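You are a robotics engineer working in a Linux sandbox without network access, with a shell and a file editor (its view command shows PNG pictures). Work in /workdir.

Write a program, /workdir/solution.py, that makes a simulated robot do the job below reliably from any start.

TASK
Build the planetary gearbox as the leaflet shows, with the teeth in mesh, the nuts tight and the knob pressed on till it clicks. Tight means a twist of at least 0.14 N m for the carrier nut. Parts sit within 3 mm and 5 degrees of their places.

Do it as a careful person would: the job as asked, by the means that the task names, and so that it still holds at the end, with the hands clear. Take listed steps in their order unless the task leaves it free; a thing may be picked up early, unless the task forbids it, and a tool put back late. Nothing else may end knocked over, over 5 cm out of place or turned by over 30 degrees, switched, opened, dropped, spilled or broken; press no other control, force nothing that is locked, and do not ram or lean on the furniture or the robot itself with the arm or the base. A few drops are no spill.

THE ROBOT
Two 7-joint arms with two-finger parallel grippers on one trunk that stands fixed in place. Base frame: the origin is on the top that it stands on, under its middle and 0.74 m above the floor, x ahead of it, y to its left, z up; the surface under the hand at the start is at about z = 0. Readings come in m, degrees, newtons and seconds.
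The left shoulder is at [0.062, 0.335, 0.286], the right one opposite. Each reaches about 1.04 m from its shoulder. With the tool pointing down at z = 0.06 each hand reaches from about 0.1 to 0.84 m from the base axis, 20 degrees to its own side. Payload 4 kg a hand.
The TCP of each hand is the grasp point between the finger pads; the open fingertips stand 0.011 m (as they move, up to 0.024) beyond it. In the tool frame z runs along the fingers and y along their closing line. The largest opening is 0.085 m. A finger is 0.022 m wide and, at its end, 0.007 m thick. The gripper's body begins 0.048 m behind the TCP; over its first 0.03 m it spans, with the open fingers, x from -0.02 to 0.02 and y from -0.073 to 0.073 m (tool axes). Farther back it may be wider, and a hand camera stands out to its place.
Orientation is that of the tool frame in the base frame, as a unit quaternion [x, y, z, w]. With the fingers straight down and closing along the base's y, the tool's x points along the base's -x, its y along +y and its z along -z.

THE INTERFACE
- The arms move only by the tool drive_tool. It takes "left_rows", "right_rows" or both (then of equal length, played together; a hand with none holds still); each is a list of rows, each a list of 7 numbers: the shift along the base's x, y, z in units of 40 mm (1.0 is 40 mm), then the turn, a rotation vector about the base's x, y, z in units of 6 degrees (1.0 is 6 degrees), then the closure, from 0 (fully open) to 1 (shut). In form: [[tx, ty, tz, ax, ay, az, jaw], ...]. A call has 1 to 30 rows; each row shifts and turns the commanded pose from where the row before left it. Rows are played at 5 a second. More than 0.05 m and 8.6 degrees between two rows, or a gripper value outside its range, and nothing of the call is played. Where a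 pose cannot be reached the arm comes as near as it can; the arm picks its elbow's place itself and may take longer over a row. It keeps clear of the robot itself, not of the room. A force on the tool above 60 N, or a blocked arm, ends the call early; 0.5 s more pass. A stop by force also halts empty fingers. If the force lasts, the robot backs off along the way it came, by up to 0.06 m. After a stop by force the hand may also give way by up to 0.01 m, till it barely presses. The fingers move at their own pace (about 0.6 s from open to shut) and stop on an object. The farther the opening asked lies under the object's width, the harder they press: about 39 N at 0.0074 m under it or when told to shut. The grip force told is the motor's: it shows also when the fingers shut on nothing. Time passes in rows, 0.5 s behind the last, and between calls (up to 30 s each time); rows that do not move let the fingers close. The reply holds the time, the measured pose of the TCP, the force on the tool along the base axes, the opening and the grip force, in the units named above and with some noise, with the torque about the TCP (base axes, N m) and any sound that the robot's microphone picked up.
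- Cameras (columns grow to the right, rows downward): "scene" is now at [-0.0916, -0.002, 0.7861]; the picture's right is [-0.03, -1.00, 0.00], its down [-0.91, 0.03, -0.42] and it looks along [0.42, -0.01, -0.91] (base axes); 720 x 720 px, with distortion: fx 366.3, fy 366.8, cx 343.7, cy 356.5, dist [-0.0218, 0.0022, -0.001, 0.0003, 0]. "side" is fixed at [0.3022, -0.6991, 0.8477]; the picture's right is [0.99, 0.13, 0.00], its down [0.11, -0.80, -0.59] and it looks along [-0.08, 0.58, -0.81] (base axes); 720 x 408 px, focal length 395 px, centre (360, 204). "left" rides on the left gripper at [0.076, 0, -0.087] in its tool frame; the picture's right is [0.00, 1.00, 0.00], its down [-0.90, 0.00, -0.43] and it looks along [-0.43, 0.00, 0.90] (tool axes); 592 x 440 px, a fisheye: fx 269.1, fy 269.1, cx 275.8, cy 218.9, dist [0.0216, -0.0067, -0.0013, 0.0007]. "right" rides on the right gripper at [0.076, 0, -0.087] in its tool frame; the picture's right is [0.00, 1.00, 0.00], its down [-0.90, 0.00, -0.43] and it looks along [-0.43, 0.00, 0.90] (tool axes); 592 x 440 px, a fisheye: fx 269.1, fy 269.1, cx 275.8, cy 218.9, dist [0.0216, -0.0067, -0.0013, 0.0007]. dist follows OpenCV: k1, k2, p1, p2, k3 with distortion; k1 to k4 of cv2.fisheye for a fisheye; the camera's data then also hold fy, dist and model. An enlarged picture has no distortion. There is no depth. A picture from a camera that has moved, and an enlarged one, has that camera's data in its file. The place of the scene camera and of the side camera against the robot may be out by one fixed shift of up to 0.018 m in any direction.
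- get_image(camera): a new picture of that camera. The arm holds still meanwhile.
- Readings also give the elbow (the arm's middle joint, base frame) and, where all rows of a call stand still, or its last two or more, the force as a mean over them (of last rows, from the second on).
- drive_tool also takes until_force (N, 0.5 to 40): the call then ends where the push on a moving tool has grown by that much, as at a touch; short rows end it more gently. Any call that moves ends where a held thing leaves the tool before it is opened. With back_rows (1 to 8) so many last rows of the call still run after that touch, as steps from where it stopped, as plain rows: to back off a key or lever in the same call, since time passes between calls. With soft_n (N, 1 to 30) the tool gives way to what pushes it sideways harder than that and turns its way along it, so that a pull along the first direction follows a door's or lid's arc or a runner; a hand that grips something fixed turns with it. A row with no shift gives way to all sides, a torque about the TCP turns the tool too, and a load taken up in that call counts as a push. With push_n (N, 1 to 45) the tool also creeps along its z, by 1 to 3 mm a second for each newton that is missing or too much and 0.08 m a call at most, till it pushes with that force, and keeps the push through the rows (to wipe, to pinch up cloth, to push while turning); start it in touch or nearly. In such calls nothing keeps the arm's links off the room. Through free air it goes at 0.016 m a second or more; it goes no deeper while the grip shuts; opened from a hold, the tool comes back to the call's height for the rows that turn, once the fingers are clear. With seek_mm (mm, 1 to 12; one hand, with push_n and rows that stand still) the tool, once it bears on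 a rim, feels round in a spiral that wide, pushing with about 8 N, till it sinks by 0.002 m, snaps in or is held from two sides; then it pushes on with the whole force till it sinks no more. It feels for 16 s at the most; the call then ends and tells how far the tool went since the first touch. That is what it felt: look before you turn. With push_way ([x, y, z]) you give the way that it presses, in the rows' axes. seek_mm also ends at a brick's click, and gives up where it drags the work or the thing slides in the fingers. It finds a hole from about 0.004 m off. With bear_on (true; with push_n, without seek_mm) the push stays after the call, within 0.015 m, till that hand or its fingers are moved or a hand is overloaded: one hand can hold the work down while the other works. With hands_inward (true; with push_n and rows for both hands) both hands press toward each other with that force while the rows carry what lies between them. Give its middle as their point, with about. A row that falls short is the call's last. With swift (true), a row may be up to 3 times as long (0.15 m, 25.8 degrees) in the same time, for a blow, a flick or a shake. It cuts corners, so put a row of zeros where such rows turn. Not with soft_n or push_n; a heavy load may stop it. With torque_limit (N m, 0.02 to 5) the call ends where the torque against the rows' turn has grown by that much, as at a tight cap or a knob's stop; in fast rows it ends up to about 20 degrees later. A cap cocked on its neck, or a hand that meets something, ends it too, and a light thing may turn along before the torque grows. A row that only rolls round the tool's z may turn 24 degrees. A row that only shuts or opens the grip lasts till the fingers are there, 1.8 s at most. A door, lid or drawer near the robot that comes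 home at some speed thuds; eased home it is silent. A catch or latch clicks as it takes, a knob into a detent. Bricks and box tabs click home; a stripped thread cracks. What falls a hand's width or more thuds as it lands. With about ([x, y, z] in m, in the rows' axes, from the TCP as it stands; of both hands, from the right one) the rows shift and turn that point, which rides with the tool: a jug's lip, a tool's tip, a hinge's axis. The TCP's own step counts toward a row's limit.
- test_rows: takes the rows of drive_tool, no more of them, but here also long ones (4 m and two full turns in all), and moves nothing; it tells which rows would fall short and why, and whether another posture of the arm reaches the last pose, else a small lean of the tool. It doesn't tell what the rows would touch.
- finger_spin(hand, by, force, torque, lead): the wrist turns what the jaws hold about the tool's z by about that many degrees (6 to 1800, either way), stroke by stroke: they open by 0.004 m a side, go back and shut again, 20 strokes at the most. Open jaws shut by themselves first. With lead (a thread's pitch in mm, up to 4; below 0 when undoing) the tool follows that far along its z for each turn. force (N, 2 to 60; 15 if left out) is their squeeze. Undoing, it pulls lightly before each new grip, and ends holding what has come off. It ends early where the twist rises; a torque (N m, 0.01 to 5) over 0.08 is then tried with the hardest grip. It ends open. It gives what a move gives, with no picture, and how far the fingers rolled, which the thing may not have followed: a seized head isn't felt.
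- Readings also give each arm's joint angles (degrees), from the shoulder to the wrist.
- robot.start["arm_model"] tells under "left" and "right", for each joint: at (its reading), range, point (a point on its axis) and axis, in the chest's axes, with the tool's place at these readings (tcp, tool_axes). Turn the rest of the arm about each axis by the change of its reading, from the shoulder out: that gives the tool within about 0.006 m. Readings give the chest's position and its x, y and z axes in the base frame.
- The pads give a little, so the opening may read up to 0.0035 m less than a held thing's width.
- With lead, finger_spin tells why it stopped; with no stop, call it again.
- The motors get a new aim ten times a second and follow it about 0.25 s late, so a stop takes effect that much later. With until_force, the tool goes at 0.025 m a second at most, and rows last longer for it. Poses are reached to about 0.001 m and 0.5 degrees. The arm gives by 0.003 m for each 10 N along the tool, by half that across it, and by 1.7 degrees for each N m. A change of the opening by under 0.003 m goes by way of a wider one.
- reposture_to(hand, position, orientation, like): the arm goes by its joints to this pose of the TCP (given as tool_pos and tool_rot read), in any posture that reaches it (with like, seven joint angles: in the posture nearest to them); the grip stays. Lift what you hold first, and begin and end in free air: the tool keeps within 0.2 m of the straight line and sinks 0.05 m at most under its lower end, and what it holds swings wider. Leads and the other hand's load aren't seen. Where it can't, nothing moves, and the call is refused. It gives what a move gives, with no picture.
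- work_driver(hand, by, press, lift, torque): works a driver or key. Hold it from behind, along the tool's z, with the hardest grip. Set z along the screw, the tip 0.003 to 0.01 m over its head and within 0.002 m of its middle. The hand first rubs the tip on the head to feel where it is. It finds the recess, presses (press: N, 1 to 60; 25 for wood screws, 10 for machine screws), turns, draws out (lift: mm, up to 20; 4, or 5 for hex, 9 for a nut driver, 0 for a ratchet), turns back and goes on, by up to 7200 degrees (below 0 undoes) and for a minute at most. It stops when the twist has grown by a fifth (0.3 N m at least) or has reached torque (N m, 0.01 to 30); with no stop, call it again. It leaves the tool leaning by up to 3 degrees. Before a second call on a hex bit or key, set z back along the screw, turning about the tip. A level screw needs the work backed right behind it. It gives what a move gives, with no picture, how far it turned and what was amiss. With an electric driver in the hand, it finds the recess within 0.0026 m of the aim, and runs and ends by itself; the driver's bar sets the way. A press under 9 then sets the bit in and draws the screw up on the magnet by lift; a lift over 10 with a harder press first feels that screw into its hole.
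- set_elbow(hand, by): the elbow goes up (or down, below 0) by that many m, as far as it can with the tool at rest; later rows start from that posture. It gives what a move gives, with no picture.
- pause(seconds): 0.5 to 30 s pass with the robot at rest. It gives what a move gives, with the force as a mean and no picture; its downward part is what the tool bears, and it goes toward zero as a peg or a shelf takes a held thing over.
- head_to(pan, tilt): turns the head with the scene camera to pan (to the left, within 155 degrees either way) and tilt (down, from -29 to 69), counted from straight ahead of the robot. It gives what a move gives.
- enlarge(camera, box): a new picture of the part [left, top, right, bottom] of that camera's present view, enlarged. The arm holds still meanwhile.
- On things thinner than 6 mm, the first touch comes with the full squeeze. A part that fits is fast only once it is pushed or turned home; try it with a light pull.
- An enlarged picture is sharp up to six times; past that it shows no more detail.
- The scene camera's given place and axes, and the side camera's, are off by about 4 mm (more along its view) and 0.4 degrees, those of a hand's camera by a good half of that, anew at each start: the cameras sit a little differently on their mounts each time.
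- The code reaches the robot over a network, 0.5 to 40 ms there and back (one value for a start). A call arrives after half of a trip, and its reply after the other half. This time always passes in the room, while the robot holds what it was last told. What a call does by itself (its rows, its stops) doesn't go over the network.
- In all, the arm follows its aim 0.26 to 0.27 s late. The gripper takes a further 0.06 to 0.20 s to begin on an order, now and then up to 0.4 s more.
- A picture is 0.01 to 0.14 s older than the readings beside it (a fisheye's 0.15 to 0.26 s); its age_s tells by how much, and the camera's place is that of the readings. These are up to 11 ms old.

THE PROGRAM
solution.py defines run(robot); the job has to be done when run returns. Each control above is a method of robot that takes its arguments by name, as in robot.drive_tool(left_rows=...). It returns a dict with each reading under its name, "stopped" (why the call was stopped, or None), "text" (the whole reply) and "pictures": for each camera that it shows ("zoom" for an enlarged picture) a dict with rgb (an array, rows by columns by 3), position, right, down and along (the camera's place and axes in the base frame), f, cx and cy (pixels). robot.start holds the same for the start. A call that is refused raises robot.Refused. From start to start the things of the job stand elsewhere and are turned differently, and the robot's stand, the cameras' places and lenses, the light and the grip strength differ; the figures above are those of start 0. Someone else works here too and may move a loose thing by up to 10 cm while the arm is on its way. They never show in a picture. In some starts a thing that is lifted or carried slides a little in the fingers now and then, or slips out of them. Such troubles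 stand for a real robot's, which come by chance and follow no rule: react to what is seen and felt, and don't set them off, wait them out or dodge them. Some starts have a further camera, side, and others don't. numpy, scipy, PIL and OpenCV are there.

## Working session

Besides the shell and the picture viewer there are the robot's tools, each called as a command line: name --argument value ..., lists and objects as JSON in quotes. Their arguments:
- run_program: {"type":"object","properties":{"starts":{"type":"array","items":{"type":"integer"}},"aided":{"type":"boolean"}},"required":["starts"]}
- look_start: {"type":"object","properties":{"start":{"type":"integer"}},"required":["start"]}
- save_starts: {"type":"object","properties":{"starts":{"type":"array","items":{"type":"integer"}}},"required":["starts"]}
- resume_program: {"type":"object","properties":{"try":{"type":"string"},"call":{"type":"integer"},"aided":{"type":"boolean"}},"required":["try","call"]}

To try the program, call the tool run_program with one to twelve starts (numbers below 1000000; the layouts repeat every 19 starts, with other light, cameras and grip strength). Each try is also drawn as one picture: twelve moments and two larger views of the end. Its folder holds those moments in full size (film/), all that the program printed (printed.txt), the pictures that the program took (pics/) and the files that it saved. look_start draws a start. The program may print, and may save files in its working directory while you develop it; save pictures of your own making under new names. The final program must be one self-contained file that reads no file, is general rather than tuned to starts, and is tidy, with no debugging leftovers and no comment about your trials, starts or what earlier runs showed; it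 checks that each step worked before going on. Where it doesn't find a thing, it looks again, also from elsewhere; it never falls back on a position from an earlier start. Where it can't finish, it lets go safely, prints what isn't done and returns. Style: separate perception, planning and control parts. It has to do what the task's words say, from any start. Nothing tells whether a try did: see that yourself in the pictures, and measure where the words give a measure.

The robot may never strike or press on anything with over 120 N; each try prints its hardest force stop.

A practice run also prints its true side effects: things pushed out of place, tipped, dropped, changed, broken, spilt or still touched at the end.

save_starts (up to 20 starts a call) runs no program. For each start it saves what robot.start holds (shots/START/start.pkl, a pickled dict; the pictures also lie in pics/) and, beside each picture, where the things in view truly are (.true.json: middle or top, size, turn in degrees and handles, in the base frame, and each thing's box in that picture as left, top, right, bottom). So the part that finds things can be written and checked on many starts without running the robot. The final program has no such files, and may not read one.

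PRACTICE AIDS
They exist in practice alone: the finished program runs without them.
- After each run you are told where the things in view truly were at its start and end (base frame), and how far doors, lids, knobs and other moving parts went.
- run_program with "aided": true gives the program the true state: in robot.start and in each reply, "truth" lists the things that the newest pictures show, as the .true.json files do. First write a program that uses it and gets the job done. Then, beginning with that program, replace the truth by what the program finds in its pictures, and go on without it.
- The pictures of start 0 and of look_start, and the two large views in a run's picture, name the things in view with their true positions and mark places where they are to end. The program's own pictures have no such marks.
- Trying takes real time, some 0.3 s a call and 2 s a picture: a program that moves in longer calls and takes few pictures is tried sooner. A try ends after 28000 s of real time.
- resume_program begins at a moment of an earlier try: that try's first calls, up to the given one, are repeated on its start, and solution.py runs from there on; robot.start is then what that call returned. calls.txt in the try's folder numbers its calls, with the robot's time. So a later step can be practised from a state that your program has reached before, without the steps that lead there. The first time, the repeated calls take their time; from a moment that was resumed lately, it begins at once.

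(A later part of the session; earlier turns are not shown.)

```bash
cd /workdir; wc -l src/*.py; cat dev/ed.py; cat /tmp/e4.py
```

```text
   318 src/a_kit.py
   709 src/b_vision.py
   432 src/c_plan.py
   180 src/d_control.py
   444 src/e_job.py
  2083 total
K,V,P,C,J=('/workdir/src/'+n for n in ('a_kit.py','b_vision.py','c_plan.py','d_control.py','e_job.py'))
def sub(path, old, new):
    s = open(path).read(); assert s.count(old) == 1, (s.count(old), path, old[:70]); open(path, 'w').write(s.replace(old, new))
def between(path, first, last, new):
    s = open(path).read(); assert s.count(first) == 1, (s.count(first), first); i = s.index(first); j = s.index(last, i + 1) if last else len(s)
    open(path, 'w').write(s[:i] + new + s[j:])
exec(open('/workdir/dev/ed.py').read())
sub(K, '''    def drop(self, cosine):''', '''    def unrest(self, cosine):
        """How bad it is to let go of it at a lean: it should fall upright, or else be laid on its side."""
        lean = np.degrees(np.arccos(np.clip(cosine if len(self.under) else abs(cosine), -1, 1)))
        return np.where(lean < 45, lean / 10, 10 + abs(lean - self.side) / 6)

    def drop(self, cosine):''')
between(C, '''# ======================================================================
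# Planning: stances and routes''', "class Planner:", '''# ======================================================================
# Planning: the fingers in tight places
# ======================================================================

TILTS = np.array([0, 10, -10, 20, -20, 30, -30, 40, -40, 47, 55])
MARGINS = np.array([0.8, 1.3, 2, 3, 4]) * MM

# A finger's pieces by their two ends, in mm: height over the tip, half width, and span outward from the pad's face.
FINGER = (((0, 11, 0, 7), (37.5, 11, 0, 7)), ((6.5, 7.3, 12, 12), (48, 7.3, 30, 30)),
          ((39, 14, 0, 13), (45, 14.5, 0, 31)), ((50, 15, 0, 33), (60, 17, 0, 40)))


@cache
def finger_points(opening):
    """Points on both fingers, in the tool frame."""
    def spread(first, last):
        return np.linspace(first, last, 1 + int(np.ceil((last - first) / 4.5)))

    points = np.vstack([lattice(spread(-half, half), spread(near, far), [up]) for first, last in FINGER
                        for up, half, near, far in chain(first, last, len(spread(first[0], last[0])))]) * MM
    points = points * [1, 1, -1] + [0, opening / 2, tip_reach(opening)]
    return np.vstack([points, points * [1, -1, 1]])


class Relief:
    """The heights of some solids and points round a place. What is above it can come straight down."""
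    STEP, REACH = 0.4 * MM, 0.14

    def __init__(self, middle, solids, points=np.zeros((0, 3))):
        self.corner = middle[:2] - self.REACH
        heights = np.zeros((int(2 * self.REACH / self.STEP),) * 2, np.float32)
        for x, y, radius, top in solids[solids[:, 3].argsort()]:
            cv2.circle(heights, self.cells(np.array([x, y])).tolist(), round(radius / self.STEP), top, -1)
        np.maximum.at(heights, tuple(self.cells(points).T[::-1]), points[:, 2])
        self.grown = [cv2.dilate(heights, disc(margin, self.STEP)) + min(margin, 1.2 * MM) for margin in MARGINS]

    def cells(self, points):
        return np.round((points[..., :2] - self.corner) / self.STEP).astype(int)

    def margins(self, opening, positions, axes):
        """For each pose of the tool, the widest of the margins that its fingers keep, or 0."""
        fingers, kept, alive = finger_points(opening), np.zeros(len(positions)), np.arange(len(positions))
        trials = [(0, self.grown[0], fingers[::11])] + [(*pair, fingers) for pair in zip(MARGINS, self.grown)]
        for margin, heights, points in trials:
            points = positions[alive, None] + points @ axes[alive].transpose(0, 2, 1)
            columns, rows = np.clip(self.cells(points), 0, len(heights) - 1).T
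            alive = alive[(points[..., 2] > heights[rows, columns].T).all(1)]
            kept[alive] = margin
        return kept


def poses_on(points, lines, width, depths):
    """Poses of the tool whose pads meet at these points and close along these lines, and how weak their grips are."""
    index, tilts, aside, depth = lattice(range(len(points)), TILTS, (-7 * MM, 0, 7 * MM), depths).T
    index = index.astype(int)
    facings = heading_of(lines[index]) + 90
    axes = tool_axes(facings, tilts)
    positions = points[index] - axes[..., 0] * aside[:, None] - axes[..., 2] * (tip_reach(width) - depth)[:, None]
    return facings, tilts, positions, axes, 100 * abs(aside) + 0.004 / (depth + MM) + 6 * abs(lines[index, 2])


# ======================================================================
# Planning: stances and routes
# ======================================================================

@dataclass
class Stance:
    """A pose of the hand in which it holds a part."""
    side: str
    part: Part
    facing: float
    tilt: float = 0.0
    sign: int = 1             # the part's axis lies on the tool's -y side (1) or on its +y side (-1)
    width: float = None       # between the pads
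    play: float = 12 * MM     # between the part and the open fingers
    grip: tuple = None        # the part's foot and axes in the tool frame
    rough: bool = False       # it is held in some way that can't seat it
    drag: np.ndarray = None   # it isn't held, but dragged so far by the fingertips
    risk: float = 0.0
    cost: float = 0.0

    def __post_init__(self):
        if not self.rough:
            self.width = self.part.width
            self.grip = (np.array([0, -self.sign * self.part.offset, tip_reach(self.width) + self.part.tips]),
                         tool_axes(90 * self.sign).T)

    @property
    def opening(self):
        return min(self.width + self.play, FULL_OPENING)

    @property
    def axes(self):
        return tool_axes(self.facing, self.tilt)

    @cached_property
    def hold(self):
        """The part's footing in the tool frame."""
        foot, axes = (self.axes @ pose for pose in self.grip)
        return Thing(self.part, foot, lean=axes).footing @ self.axes

    def position(self, footing):
        return footing - self.axes @ self.hold

    def thing(self, footing):
        """The held part."""
        thing = Thing.posed(self.part, self.position(footing) + self.axes @ self.grip[0], self.axes @ self.grip[1])
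        thing.unsure = thing.tipped
        return thing

    def load(self):
        """Spheres that stand for the part, in the tool frame."""
        solids = self.thing(np.zeros(3)).solids()[::1 + len(self.part.solids) // 15]
        return np.column_stack([self.hold + solids[:, :3] @ self.axes, solids[:, 2]])


def parting_risks(part, axis):
    """For a part's axis in the tool frame, how bad it is to put it down with each of the tilts."""
    return part.unrest(axis @ tool_axes(0, TILTS)[:, 2].T)


''')
sub(V, '''def disc(radius):
    size = 2 * int(round(radius / CELL)) + 1''', '''def disc(radius, step=CELL):
    size = 2 * int(round(radius / step)) + 1''')
sub(C, "def slack(self, side, postures, extra, solids, other_posture):", "def slack(self, side, postures, extra, solids, other_posture, checked=None):")
sub(C, '''"""How freely the arm stands in each posture: 1 is ample, 0 and less is too tight."""''',
       '''"""How freely the arm stands in each posture: 1 is ample, 0 and less is too tight.

        checked is how many of the hand's spheres have to keep off the solids, if not all.
        """''')
sub(C, "(gap_to_solids(hand, solids) - MM) / 0.008", "(gap_to_solids(hand[:, :checked], solids) - MM) / 0.008")
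sub(C, "def rank(self, stances, feet, solids):", "def rank(self, stances, foot, solids, checked=None):")
sub(C, '''"""Those stances of one arm and opening that are free from their foot up to the travelling height, best first."""''',
       '''"""Those stances of one arm that are free from a foot up to the travelling height, best first."""''')
sub(C, "        feet = np.broadcast_to(feet, (len(stances), 3))\n", "")
sub(C, "[stance.position(foot) for stance, foot in zip(stances, feet)]", "[stance.position(foot) for stance in stances]")
sub(C, "(HOVER - feet[alive, 2:]) * UP", "(HOVER - foot[2]) * UP")
sub(C, "            slack[alive] = np.minimum(slack[alive], np.where(reached, self.slack(side, postures, fingers, solids, idle), -1))\n",
       "            slack[alive] = np.minimum(slack[alive], np.where(reached, self.slack(side, postures, fingers, solids, idle, checked), -1))\n")
sub(C, "stances[k].cost = 1 / (slack[k] + 0.05)", "stances[k].cost = stances[k].risk + 1 / (slack[k] + 0.05)")
between(C, "    def grasps(self, side, thing, tilts=(0,), play=PLAYS[0]):", "    def outlooks(", '''    def grasps(self, side, thing):
        """Free grasps that can seat an upright part, best first."""
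        part = thing.kind
        lines = thing.yaw + np.arange(0, 360, part.period) if part.period else np.arange(0, 360, 15)
        stances = [Stance(side, part, line + 90 * sign, 0, sign) for line in lines for sign in ((1, -1) if part.offset else (1,))]
        return self.rank(stances, thing.foot, self.scene.solids(but=thing))

    def reachable(self, thing, poses, drag=None):
        """Rough stances of both arms, best first, from poses given as (risk, facing, tilt, position, width, play)."""
        best = {(round(pose[1] % 360 / 10), pose[2]): pose for pose in sorted(poses, key=lambda pose: -pose[0])}
        found = []
        for side in self.arms:
            stances = []
            for risk, facing, tilt, position, width, play in best.values():
                axes = tool_axes(facing, tilt)
                grip = (thing.foot - position) @ axes, axes.T @ thing.axes
                stances.append(Stance(side, thing.kind, facing, tilt, 1, width, play, grip, True, drag, risk))
            found += self.rank(stances, thing.footing, self.scene.solids(but=thing), len(HAND))
        return sorted(found, key=lambda stance: stance.cost)

    def rough_grasps(self, thing):
        """Grasps of any kind, best first. They are better the nearer to upright the part can be put down from them."""
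        part, solids, handles = thing.kind, self.scene.solids(but=thing), np.array(thing.kind.handles)
        others, everything = Relief(thing.footing, solids), Relief(thing.footing, solids, thing.place(part.bulk))
        points, lines, poses = thing.place(handles[:, :3]), handles[:, 3:6] @ thing.axes.T, []
        for width in np.unique(handles[:, 6]):
            usable = (handles[:, 6] == width) & (abs(lines[:, 2]) < 0.28)
            facings, tilts, positions, axes, risks = poses_on(points[usable], lines[usable], width, (2.5 * MM, 5 * MM, 9 * MM))
            risks += (parting_risks(part, thing.axes[:, 2] @ axes) + abs(TILTS) / 30).min(-1)
            free = np.flatnonzero(everything.margins(width + 4 * MM, positions, axes))
            shut = others.margins(width, positions[free], axes[free])
            for play in (4 * MM, 7 * MM, 12 * MM):
                margins = np.minimum(shut, everything.margins(width + play, positions[free], axes[free]))
                poses += [(risks[k] + 6 * MM / margin, facings[k], tilts[k], positions[k], width, play)
                          for k, margin in zip(free, margins) if margin]
        return self.reachable(thing, poses)

    def nudges(self, thing):
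        """Stances in which the shut fingertips bear on a part, to drag it to where it has more room."""
        solids, bulk = self.scene.solids(but=thing), thing.place(thing.kind.bulk)
        top = bulk[bulk[:, 2] > bulk[:, 2].max() - 0.5 * MM].mean(0)
        walls = solids[solids[:, 3] > thing.footing[2] + 3 * MM]
        length, heading = lattice(np.arange(8, 33, 3) * MM, np.arange(0, 360, 15)).T
        drags = length[:, None] * unit(heading)
        paths = chain(np.zeros(3), drags, 9)
        room = (level_distance((thing.footing + paths)[..., None, :], walls) - walls[:, 2]).min(-1, initial=0.06)
        passable = room.min(1) > min(room[0, 0], thing.kind.radius) - 1.5 * MM
        lines = unit(np.arange(0, 360, 10))
        facings, tilts, positions, axes, risks = poses_on(np.tile(top, (len(lines), 1)), lines, 0, [0])
        for k in sorted(np.flatnonzero(passable), key=lambda k: 0.05 * length[k] - room[k, -1])[:40:4]:
            swept = np.vstack([solids - [*shift[:2], 0, 0] for shift in paths[k]])
            margins = Relief(top, swept).margins(0, positions, axes) * (abs(tilts) <= 20)
            poses = [(risks[n] + abs(tilts[n]) / 10 + 6 * MM / margins[n], facings[n], tilts[n], positions[n], 0, 0)
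                     for n in np.flatnonzero(margins)]
            if stances := self.reachable(thing, poses, drags[k]):
                return stances
        return []

''')
between(C, "        best = np.clip(grasp.righting", "    def parking(", '''        risks = dict(zip(TILTS, parting_risks(part, grasp.grip[1][:, 2])))
        tilts = {0, *sorted(TILTS, key=risks.get)[:4]} if grasp.rough else {0}
        found = []
        for foot in feet[space > 0.02][np.argsort(-merit[space > 0.02])][:24:3]:
            stances = [replace(grasp, facing=facing, tilt=tilt, risk=risks[tilt]) for facing in range(0, 360, 20) for tilt in tilts]
            for stance in self.rank(stances, foot, solids)[:1]:
                onward = self.direct(Thing(part, foot, stance.thing(foot).yaw, True), seat) if seat else [(0, None)]
                if onward:
                    found.append((stance.cost + min(cost for cost, _ in onward), foot, stance))
            if len(found) == 3:
                break
        return sorted(found, key=lambda spot: spot[0])

    def fetch(self, things, seat):
        """The best of these parts to fetch for a seat, and the stance to begin with."""
        ways = [(cost, thing, grasp) for thing in things if not thing.tipped for cost, grasp in self.direct(thing, seat)]
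        if min([way[0] for way in ways], default=99) > 9:
            grasps = [(grasp.cost + 4, thing, grasp) for thing in things for grasp in self.rough_grasps(thing)[:4]]
            ways += islice((way for way in sorted(grasps, key=lambda way: way[0]) if self.spots(way[2], way[1], seat)), 1)
        ways = ways or [(stance.cost, thing, stance) for thing in things for stance in self.nudges(thing)]
        if not ways:
            raise Setback(f'neither hand can get at the {seat.part.name}')
        return min(ways, key=lambda way: way[0])[1:]

    def refit(self, grasp, thing):
        """The like of a grasp, for a part that has just been measured."""
        if not grasp.rough and not thing.kind.period:
            options = self.rank([grasp], thing.foot, self.scene.solids(but=thing))
        else:
            options = self.rough_grasps(thing) if grasp.rough else self.grasps(grasp.side, thing)
        options = [stance for stance in options if (stance.side, stance.sign, stance.opening) == (grasp.side, grasp.sign, grasp.opening)
                   and np.linalg.norm(rotation_between(stance.axes, grasp.axes)) < 20]
        if not options:
            raise Setback(f'the {thing.kind.name} needs another grasp')
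        return options[0]

''')
```

```bash
cd /workdir; cat src/a_kit.py
```

```text
"""Builds the planetary gearbox that the leaflet shows.

The file runs from the kit's measures over perception and planning to control.
Lengths are in m and angles in degrees, in the base frame unless said otherwise.
"""
import re
from contextlib import contextmanager, suppress
from dataclasses import dataclass, field, replace
from functools import cache, cached_property, partial
from itertools import islice

import cv2
import numpy as np
from scipy.ndimage import gaussian_filter1d
from scipy.optimize import least_squares
from scipy.sparse.csgraph import dijkstra
from scipy.spatial.transform import Rotation

MM = 0.001
UP = np.array([0.0, 0.0, 1.0])
NOTHING = np.zeros((0, 4))            # an empty set of spheres or cylinders


class Setback(Exception):
    """A step went wrong in a way that another attempt may mend."""


# ======================================================================
# Geometry
# ======================================================================

def unit(angle):
    """The level unit vector with this heading."""
    a = np.radians(angle)
    return np.stack([np.cos(a), np.sin(a), np.zeros_like(a)], -1)


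def heading_of(vector):
    return np.degrees(np.arctan2(vector[..., 1], vector[..., 0]))


def nearest(angle, to, period=360):
    """The angle, shifted by whole periods to lie nearest to another."""
    return to + (angle - to + period / 2) % period - period / 2


def spin(axis, angle):
    """Rotation matrices about a unit axis."""
    x, y, z = axis
    k = np.array([[0, -z, y], [z, 0, -x], [-y, x, 0]])
    a = np.radians(angle)[..., None, None]
    return np.eye(3) + np.sin(a) * k + (1 - np.cos(a)) * (k @ k)


def leaning(axis):
    """The least rotation that takes the upright to a unit axis."""
    return spin(unit(heading_of(axis) + 90), np.degrees(np.arccos(np.clip(axis[2], -1, 1))))


def rotation_between(first, second):
    """The rotation vector, in degrees, that takes one set of axes to another."""
    return Rotation.from_matrix(second @ np.swapaxes(first, -1, -2)).as_rotvec(degrees=True)


def lattice(*lines):
    """All combinations of these coordinates, as rows."""
    return np.stack(np.meshgrid(*lines, indexing='ij'), -1).reshape(-1, len(lines))


def over(point, height):
    return np.array([point[0], point[1], height])


def level_distance(a, b):
    return np.linalg.norm(np.asarray(a)[..., :2] - np.asarray(b)[..., :2], axis=-1)


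# ======================================================================
# The kit
# ======================================================================

PLATE_HALF, PLATE_TOP, PLATE_BEVEL = 76 * MM, 14 * MM, 1.4 * MM
PIN_CIRCLE = 36 * MM
PIN_ANGLES = (0, 120, 240)
RACK_HALF, RACK_PITCH, PEG_TOP = (110 * MM, 20 * MM), 44 * MM, 12 * MM


def circles(*rows):
    """Level circles (x, y, radius, z), from mm."""
    return np.array(rows, float) * MM


def around(distance, radius, z, count=3):
    """Rows for circles() that stand evenly round the axis."""
    return [(*distance * unit(a)[:2], radius, z) for a in np.arange(count) * 360 / count]


def across(width, *heights, headings=range(0, 360, 10), at=(0, 0)):
    """Handles (point, closing line, width) with level closing lines, from mm."""
    return [(*np.append(at[:2], z) * MM, *unit(heading), width * MM) for z in heights for heading in headings]


def at_spokes(count, distance, width, heights, lines):
    """Such handles evenly round the axis, with closing lines at these angles to the spokes."""
    return [handle for spoke in np.arange(count) * 360 / count
            for handle in across(width, *heights, headings=spoke + np.array(lines), at=distance * unit(spoke))]


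def by_faces(height, radius):
    """Handles that close along the axis."""
    return [(*over(radius * unit(angle), height / 2) * MM, *sign * UP, height * MM) for angle in range(0, 360, 45) for sign in (1, -1)]


@dataclass(frozen=True)
class Tube:
    """A piece of a shape, in mm. A flat one is a mark on a face."""
    radius: float
    bottom: float
    top: float
    bore: float = 0.0
    coloured: bool = True
    at: tuple = (0, 0)


@dataclass(frozen=True, eq=False)
class Part:
    """A part of the kit, upright, with the origin in the middle of its foot."""
    name: str
    count: int
    colour: str
    rims: np.ndarray      # circular edges that show from above
    under: np.ndarray     # those that show from below
    paint: np.ndarray     # circles that lie on faces of its colour
    solids: np.ndarray    # upright cylinders that make up its bulk, by their top circles
    tubes: tuple          # its shape as it shows from any side
    middle: float         # height of its bulk's middle
    handles: list         # all ways to get hold of it
    width: float          # between the pads, in the grasp that can seat it
    tips: float           # height of the fingertips over its foot
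    offset: float = 0.0   # from its axis to the TCP, along the closing line
    period: float = 0.0   # turn after which it looks the same, if it isn't round
    twist: float = 0.0    # turn to and fro that helps it onto its seat
    side: float = 90.0    # the lean at which it rests on its side

    @property
    def radius(self):
        return (np.hypot(self.solids[:, 0], self.solids[:, 1]) + self.solids[:, 2]).max()

    @cached_property
    def bulk(self):
        """Points that fill it."""
        line = np.arange(-70, 70.1)
        points = lattice(line, line, np.arange(49.0))
        inside = [(abs(level_distance(points, tube.at) - (tube.radius + tube.bore) / 2) <= (tube.radius - tube.bore) / 2)
                  & (abs(points[:, 2] - (tube.top + tube.bottom) / 2) < (tube.top - tube.bottom) / 2 + 0.4) for tube in self.tubes]
        return points[np.any(inside, 0)] * MM

    def unrest(self, cosine):
        """How bad it is to let go of it at a lean: it should fall upright, or else be laid on its side."""
        lean = np.degrees(np.arccos(np.clip(cosine if len(self.under) else abs(cosine), -1, 1)))
        return np.where(lean < 45, lean / 10, 10 + abs(lean - self.side) / 6)

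    def drop(self, cosine):
        """How far its lowest point is under its middle, by the cosine of its lean."""
        sine = np.sqrt(np.maximum(1 - cosine**2, 0))
        return np.max([(self.middle - z * MM) * cosine + (tube.radius + np.hypot(*tube.at) / 2) * MM * sine
                       for tube in self.tubes for z in (tube.bottom, tube.top)], 0)


RING = Part('ring gear', 1, 'blue',
            rims=circles((0, 0, 65.75, 14.5), (0, 0, 57.5, 15)),
            under=NOTHING,
            paint=circles((0, 0, 62, 15)),
            solids=circles(*around(58.5, 7.5, 15, 40)),
            tubes=(Tube(66, 0, 15, bore=53),),
            middle=7.5 * MM, handles=at_spokes(36, 58.5, 14.8, [9], (0, 180)),
            width=14.8 * MM, tips=6 * MM, offset=58.5 * MM)
BEARING = Part('bearing', 5, 'dark',
               rims=circles((0, 0, 6.29, 7), (0, 0, 9.07, 7)),
               under=NOTHING,
               paint=circles((0, 0, 7.7, 7)),
               solids=circles((0, 0, 11, 7)),
               tubes=(Tube(11, 0.1, 6.9, coloured=False), Tube(9.1, 0, 0, bore=6.3), Tube(9.1, 7, 7, bore=6.3)),
               middle=3.5 * MM, handles=across(22, 4.5, 6) + by_faces(7, 5),
               width=22 * MM, tips=2 * MM)
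SUN = Part('sun gear', 1, 'yellow',
           rims=circles((0, 0, 13.45, 22), (0, 0, 2.55, 48)),
           under=circles((0, 0, 11.3, 0)),
           paint=circles((0, 0, 11.5, 22), (0, 0, 9, 22)),
           solids=circles((0, 0, 20.5, 11), (0, 0, 14, 22), (0, 0, 4, 48)),
           tubes=(Tube(19, 0, 11), Tube(14, 11, 22), Tube(4, 22, 48, coloured=False)),
           middle=6 * MM, handles=across(40, 6) + across(28, 18) + across(8, 38),
           width=28 * MM, tips=13.5 * MM, side=115)
PLANET = Part('planet gear', 3, 'orange',
              rims=circles((0, 0, 13.66, 22), (0, 0, 5.07, 22), (0, 0, 4.5, 21.2)),
              under=circles((0, 0, 11.3, 0)),
              paint=circles((0, 0, 12, 22), (0, 0, 7, 22)),
              solids=circles((0, 0, 20.5, 11), (0, 0, 14, 22)),
              tubes=(Tube(19, 0, 11), Tube(14, 11, 22)),
              middle=6 * MM, handles=across(40, 6) + across(28, 17, 19.5) + by_faces(22, 7),
              width=28 * MM, tips=14.5 * MM, twist=14, side=115)
CARRIER = Part('carrier', 1, 'green',
               rims=circles((0, 0, 14.9, 10.4), (0, 0, 11.9, 11), (0, 0, 11.25, 9.4), *around(36, 2.8, 7)),
               under=NOTHING,
               paint=circles((0, 0, 13.4, 11), *around(36, 5.5, 7), *around(23, 4, 7)),
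               solids=circles((0, 0, 15, 11), *around(22, 8, 7), *around(36, 8.3, 7)),
               tubes=(Tube(15, 0, 11), *[Tube(8.5, 0, 7, at=row[:2]) for row in around(23, 0, 0) + around(36, 0, 0)]),
               middle=3.5 * MM, handles=at_spokes(3, 14.6, 59.5, [4.5], (0, 180)) + at_spokes(3, 35, 16.6, [4.5], (-105, -90, -75, 75, 90, 105)),
               width=59.5 * MM, tips=1.5 * MM, offset=14.6 * MM, period=120, twist=1.2)
NUT = Part('nut', 3, 'dark',
           rims=circles((0, 0, 4.3, 14), (0, 0, 2.67, 14)),
           under=circles((0, 0, 6.6, 0), (0, 0, 3.4, 0)),
           paint=circles((0, 0, 5.5, 14), (0, 0, 8, 14)),
           solids=circles((0, 0, 10, 14.4)),
           tubes=(Tube(7, 0, 4.5), Tube(9.7, 4.5, 14), Tube(4.3, 14.2, 14.2, bore=2.7, coloured=False)),
           middle=9.5 * MM, handles=across(19.5, 7, 11.5) + by_faces(14, 3),
           width=19.5 * MM, tips=6.5 * MM)
KNOB = Part('knob', 1, 'red',
            rims=circles((0, 0, 15.85, 15.5), (0, 0, 12.9, 17.7)),
            under=circles((0, 0, 4.2, 0)),
            paint=circles((0, 0, 14, 17), (0, 0, 8, 18)),
            solids=circles((0, 0, 18, 11), (0, 0, 16, 18)),
            tubes=(Tube(17.5, 0, 12), Tube(15.5, 12, 17.5)),
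            middle=6 * MM, handles=across(35, 6) + across(32, 13) + by_faces(18, 8),
            width=32 * MM, tips=10 * MM)
PARTS = (RING, BEARING, SUN, PLANET, CARRIER, NUT, KNOB)

BASE_SOLIDS = circles(*[(x, y, 11, 14) for x in np.linspace(-67, 67, 11) for y in np.linspace(-67, 67, 11)],
                      *around(68.7, 2.5, 18, 90), (0, 0, 4, 22), *around(36, 4, 39), *around(36, 2.6, 60))
RACK_SOLIDS = circles(*[(x, 0, 22, 6) for x in np.linspace(-92, 92, 11)],
                      *[(x, 0, 6, 21) for x in np.arange(-2, 3) * 44])


@dataclass(frozen=True, eq=False)
class Seat:
    """Where a part belongs on the base. Heights are those of its foot."""
    name: str
    part: Part
    pin: object           # the pin's angle on the base, or None for the middle
    entry: float          # where it meets the top of what it goes onto
    release: float        # how far the fingers can guide it
    height: float         # where it ends
    lines: tuple          # headings of the closing line, from the pin's, that keep the fingers clear

    def foot(self, base, height):
        offset = np.zeros(3) if self.pin is None else PIN_CIRCLE * unit(base.yaw + self.pin)
        return base.foot + offset + height * UP

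    def holds(self, thing, base, proud=None):
        """Whether a part is on this seat, and at most so far over its final height."""
        proud = proud or (2.6 if self.part.offset else 1.6) * MM
        return level_distance(thing.foot, self.foot(base, 0)) < 1.6 * MM and thing.foot[2] < self.height + proud


def on_pins(name, part, entry, release, height):
    return [Seat(f'{name} on pin {k + 1}', part, pin, entry * MM, release * MM, height * MM, (90,))
            for k, pin in enumerate(PIN_ANGLES)]


def in_middle(name, part, entry, release, height, line=90):
    return [Seat(name, part, None, entry * MM, release * MM, height * MM, tuple(line + pin for pin in PIN_ANGLES))]


LEAFLET = (in_middle('ring gear in the rim', RING, 18, 14, 14, line=60)
           + in_middle('bearing on the stub', BEARING, 22, 15.5, 15)
           + on_pins('bearing', BEARING, 60, 28.5, 15)
           + in_middle('sun gear on its bearing', SUN, 22, 15.5, 15)
           + on_pins('planet gear', PLANET, 60, 15.5, 15)
           + in_middle('carrier on the pins', CARRIER, 60, 39.5, 39, line=0)
           + on_pins('nut', NUT, 60, 51.5, 46)
           + in_middle('bearing in the carrier', BEARING, 63, 49, 44.5)
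           + in_middle('knob on the shaft', KNOB, 63, 52, 52))


@dataclass(eq=False)
class Thing:
    """Something seen on the table: a part, the base or the rack."""
    kind: object                  # a Part, 'base' or 'rack'
    foot: np.ndarray
    yaw: float = 0.0
    exact: bool = False           # measured close up
    lean: np.ndarray = field(default_factory=lambda: np.eye(3))
    doubt: int = 0                # grows when it isn't found where it should be
    unsure: bool = False          # it may have tipped over

    @classmethod
    def posed(cls, part, foot, axes):
        lean = leaning(axes[:, 2])
        return cls(part, foot, float(heading_of(lean.T @ axes[:, 0])), True, lean)

    @property
    def axes(self):
        return self.lean @ spin(UP, np.float64(self.yaw))

    @property
    def tipped(self):
        return self.lean[2, 2] < np.cos(np.radians(1))

    @property
    def footing(self):
        """The point under a part's middle, level with its lowest one."""
        return self.place(self.kind.middle * UP) - self.kind.drop(self.lean[2, 2]) * UP if self.tipped else self.foot

    def place(self, points):
        """Points of its own frame in the base frame."""
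        return self.foot + points @ self.axes.T

    def solids(self):
        """Its bulk as upright cylinders (x, y, radius, top)."""
        if self.kind is CARRIER and not self.exact:
            own = circles((0, 0, 45, 11))
        elif isinstance(self.kind, Part):
            own = self.kind.solids
        else:
            own = BASE_SOLIDS if self.kind == 'base' else RACK_SOLIDS
        own = np.vstack([own, own * [1, 1, 1, 0]]) if self.tipped else own
        tops = self.place(own[:, [0, 1, 3]])
        return np.column_stack([tops[:, :2], own[:, 2], tops[:, 2] + own[:, 2] * np.linalg.norm(self.lean[:2, 2])])
```

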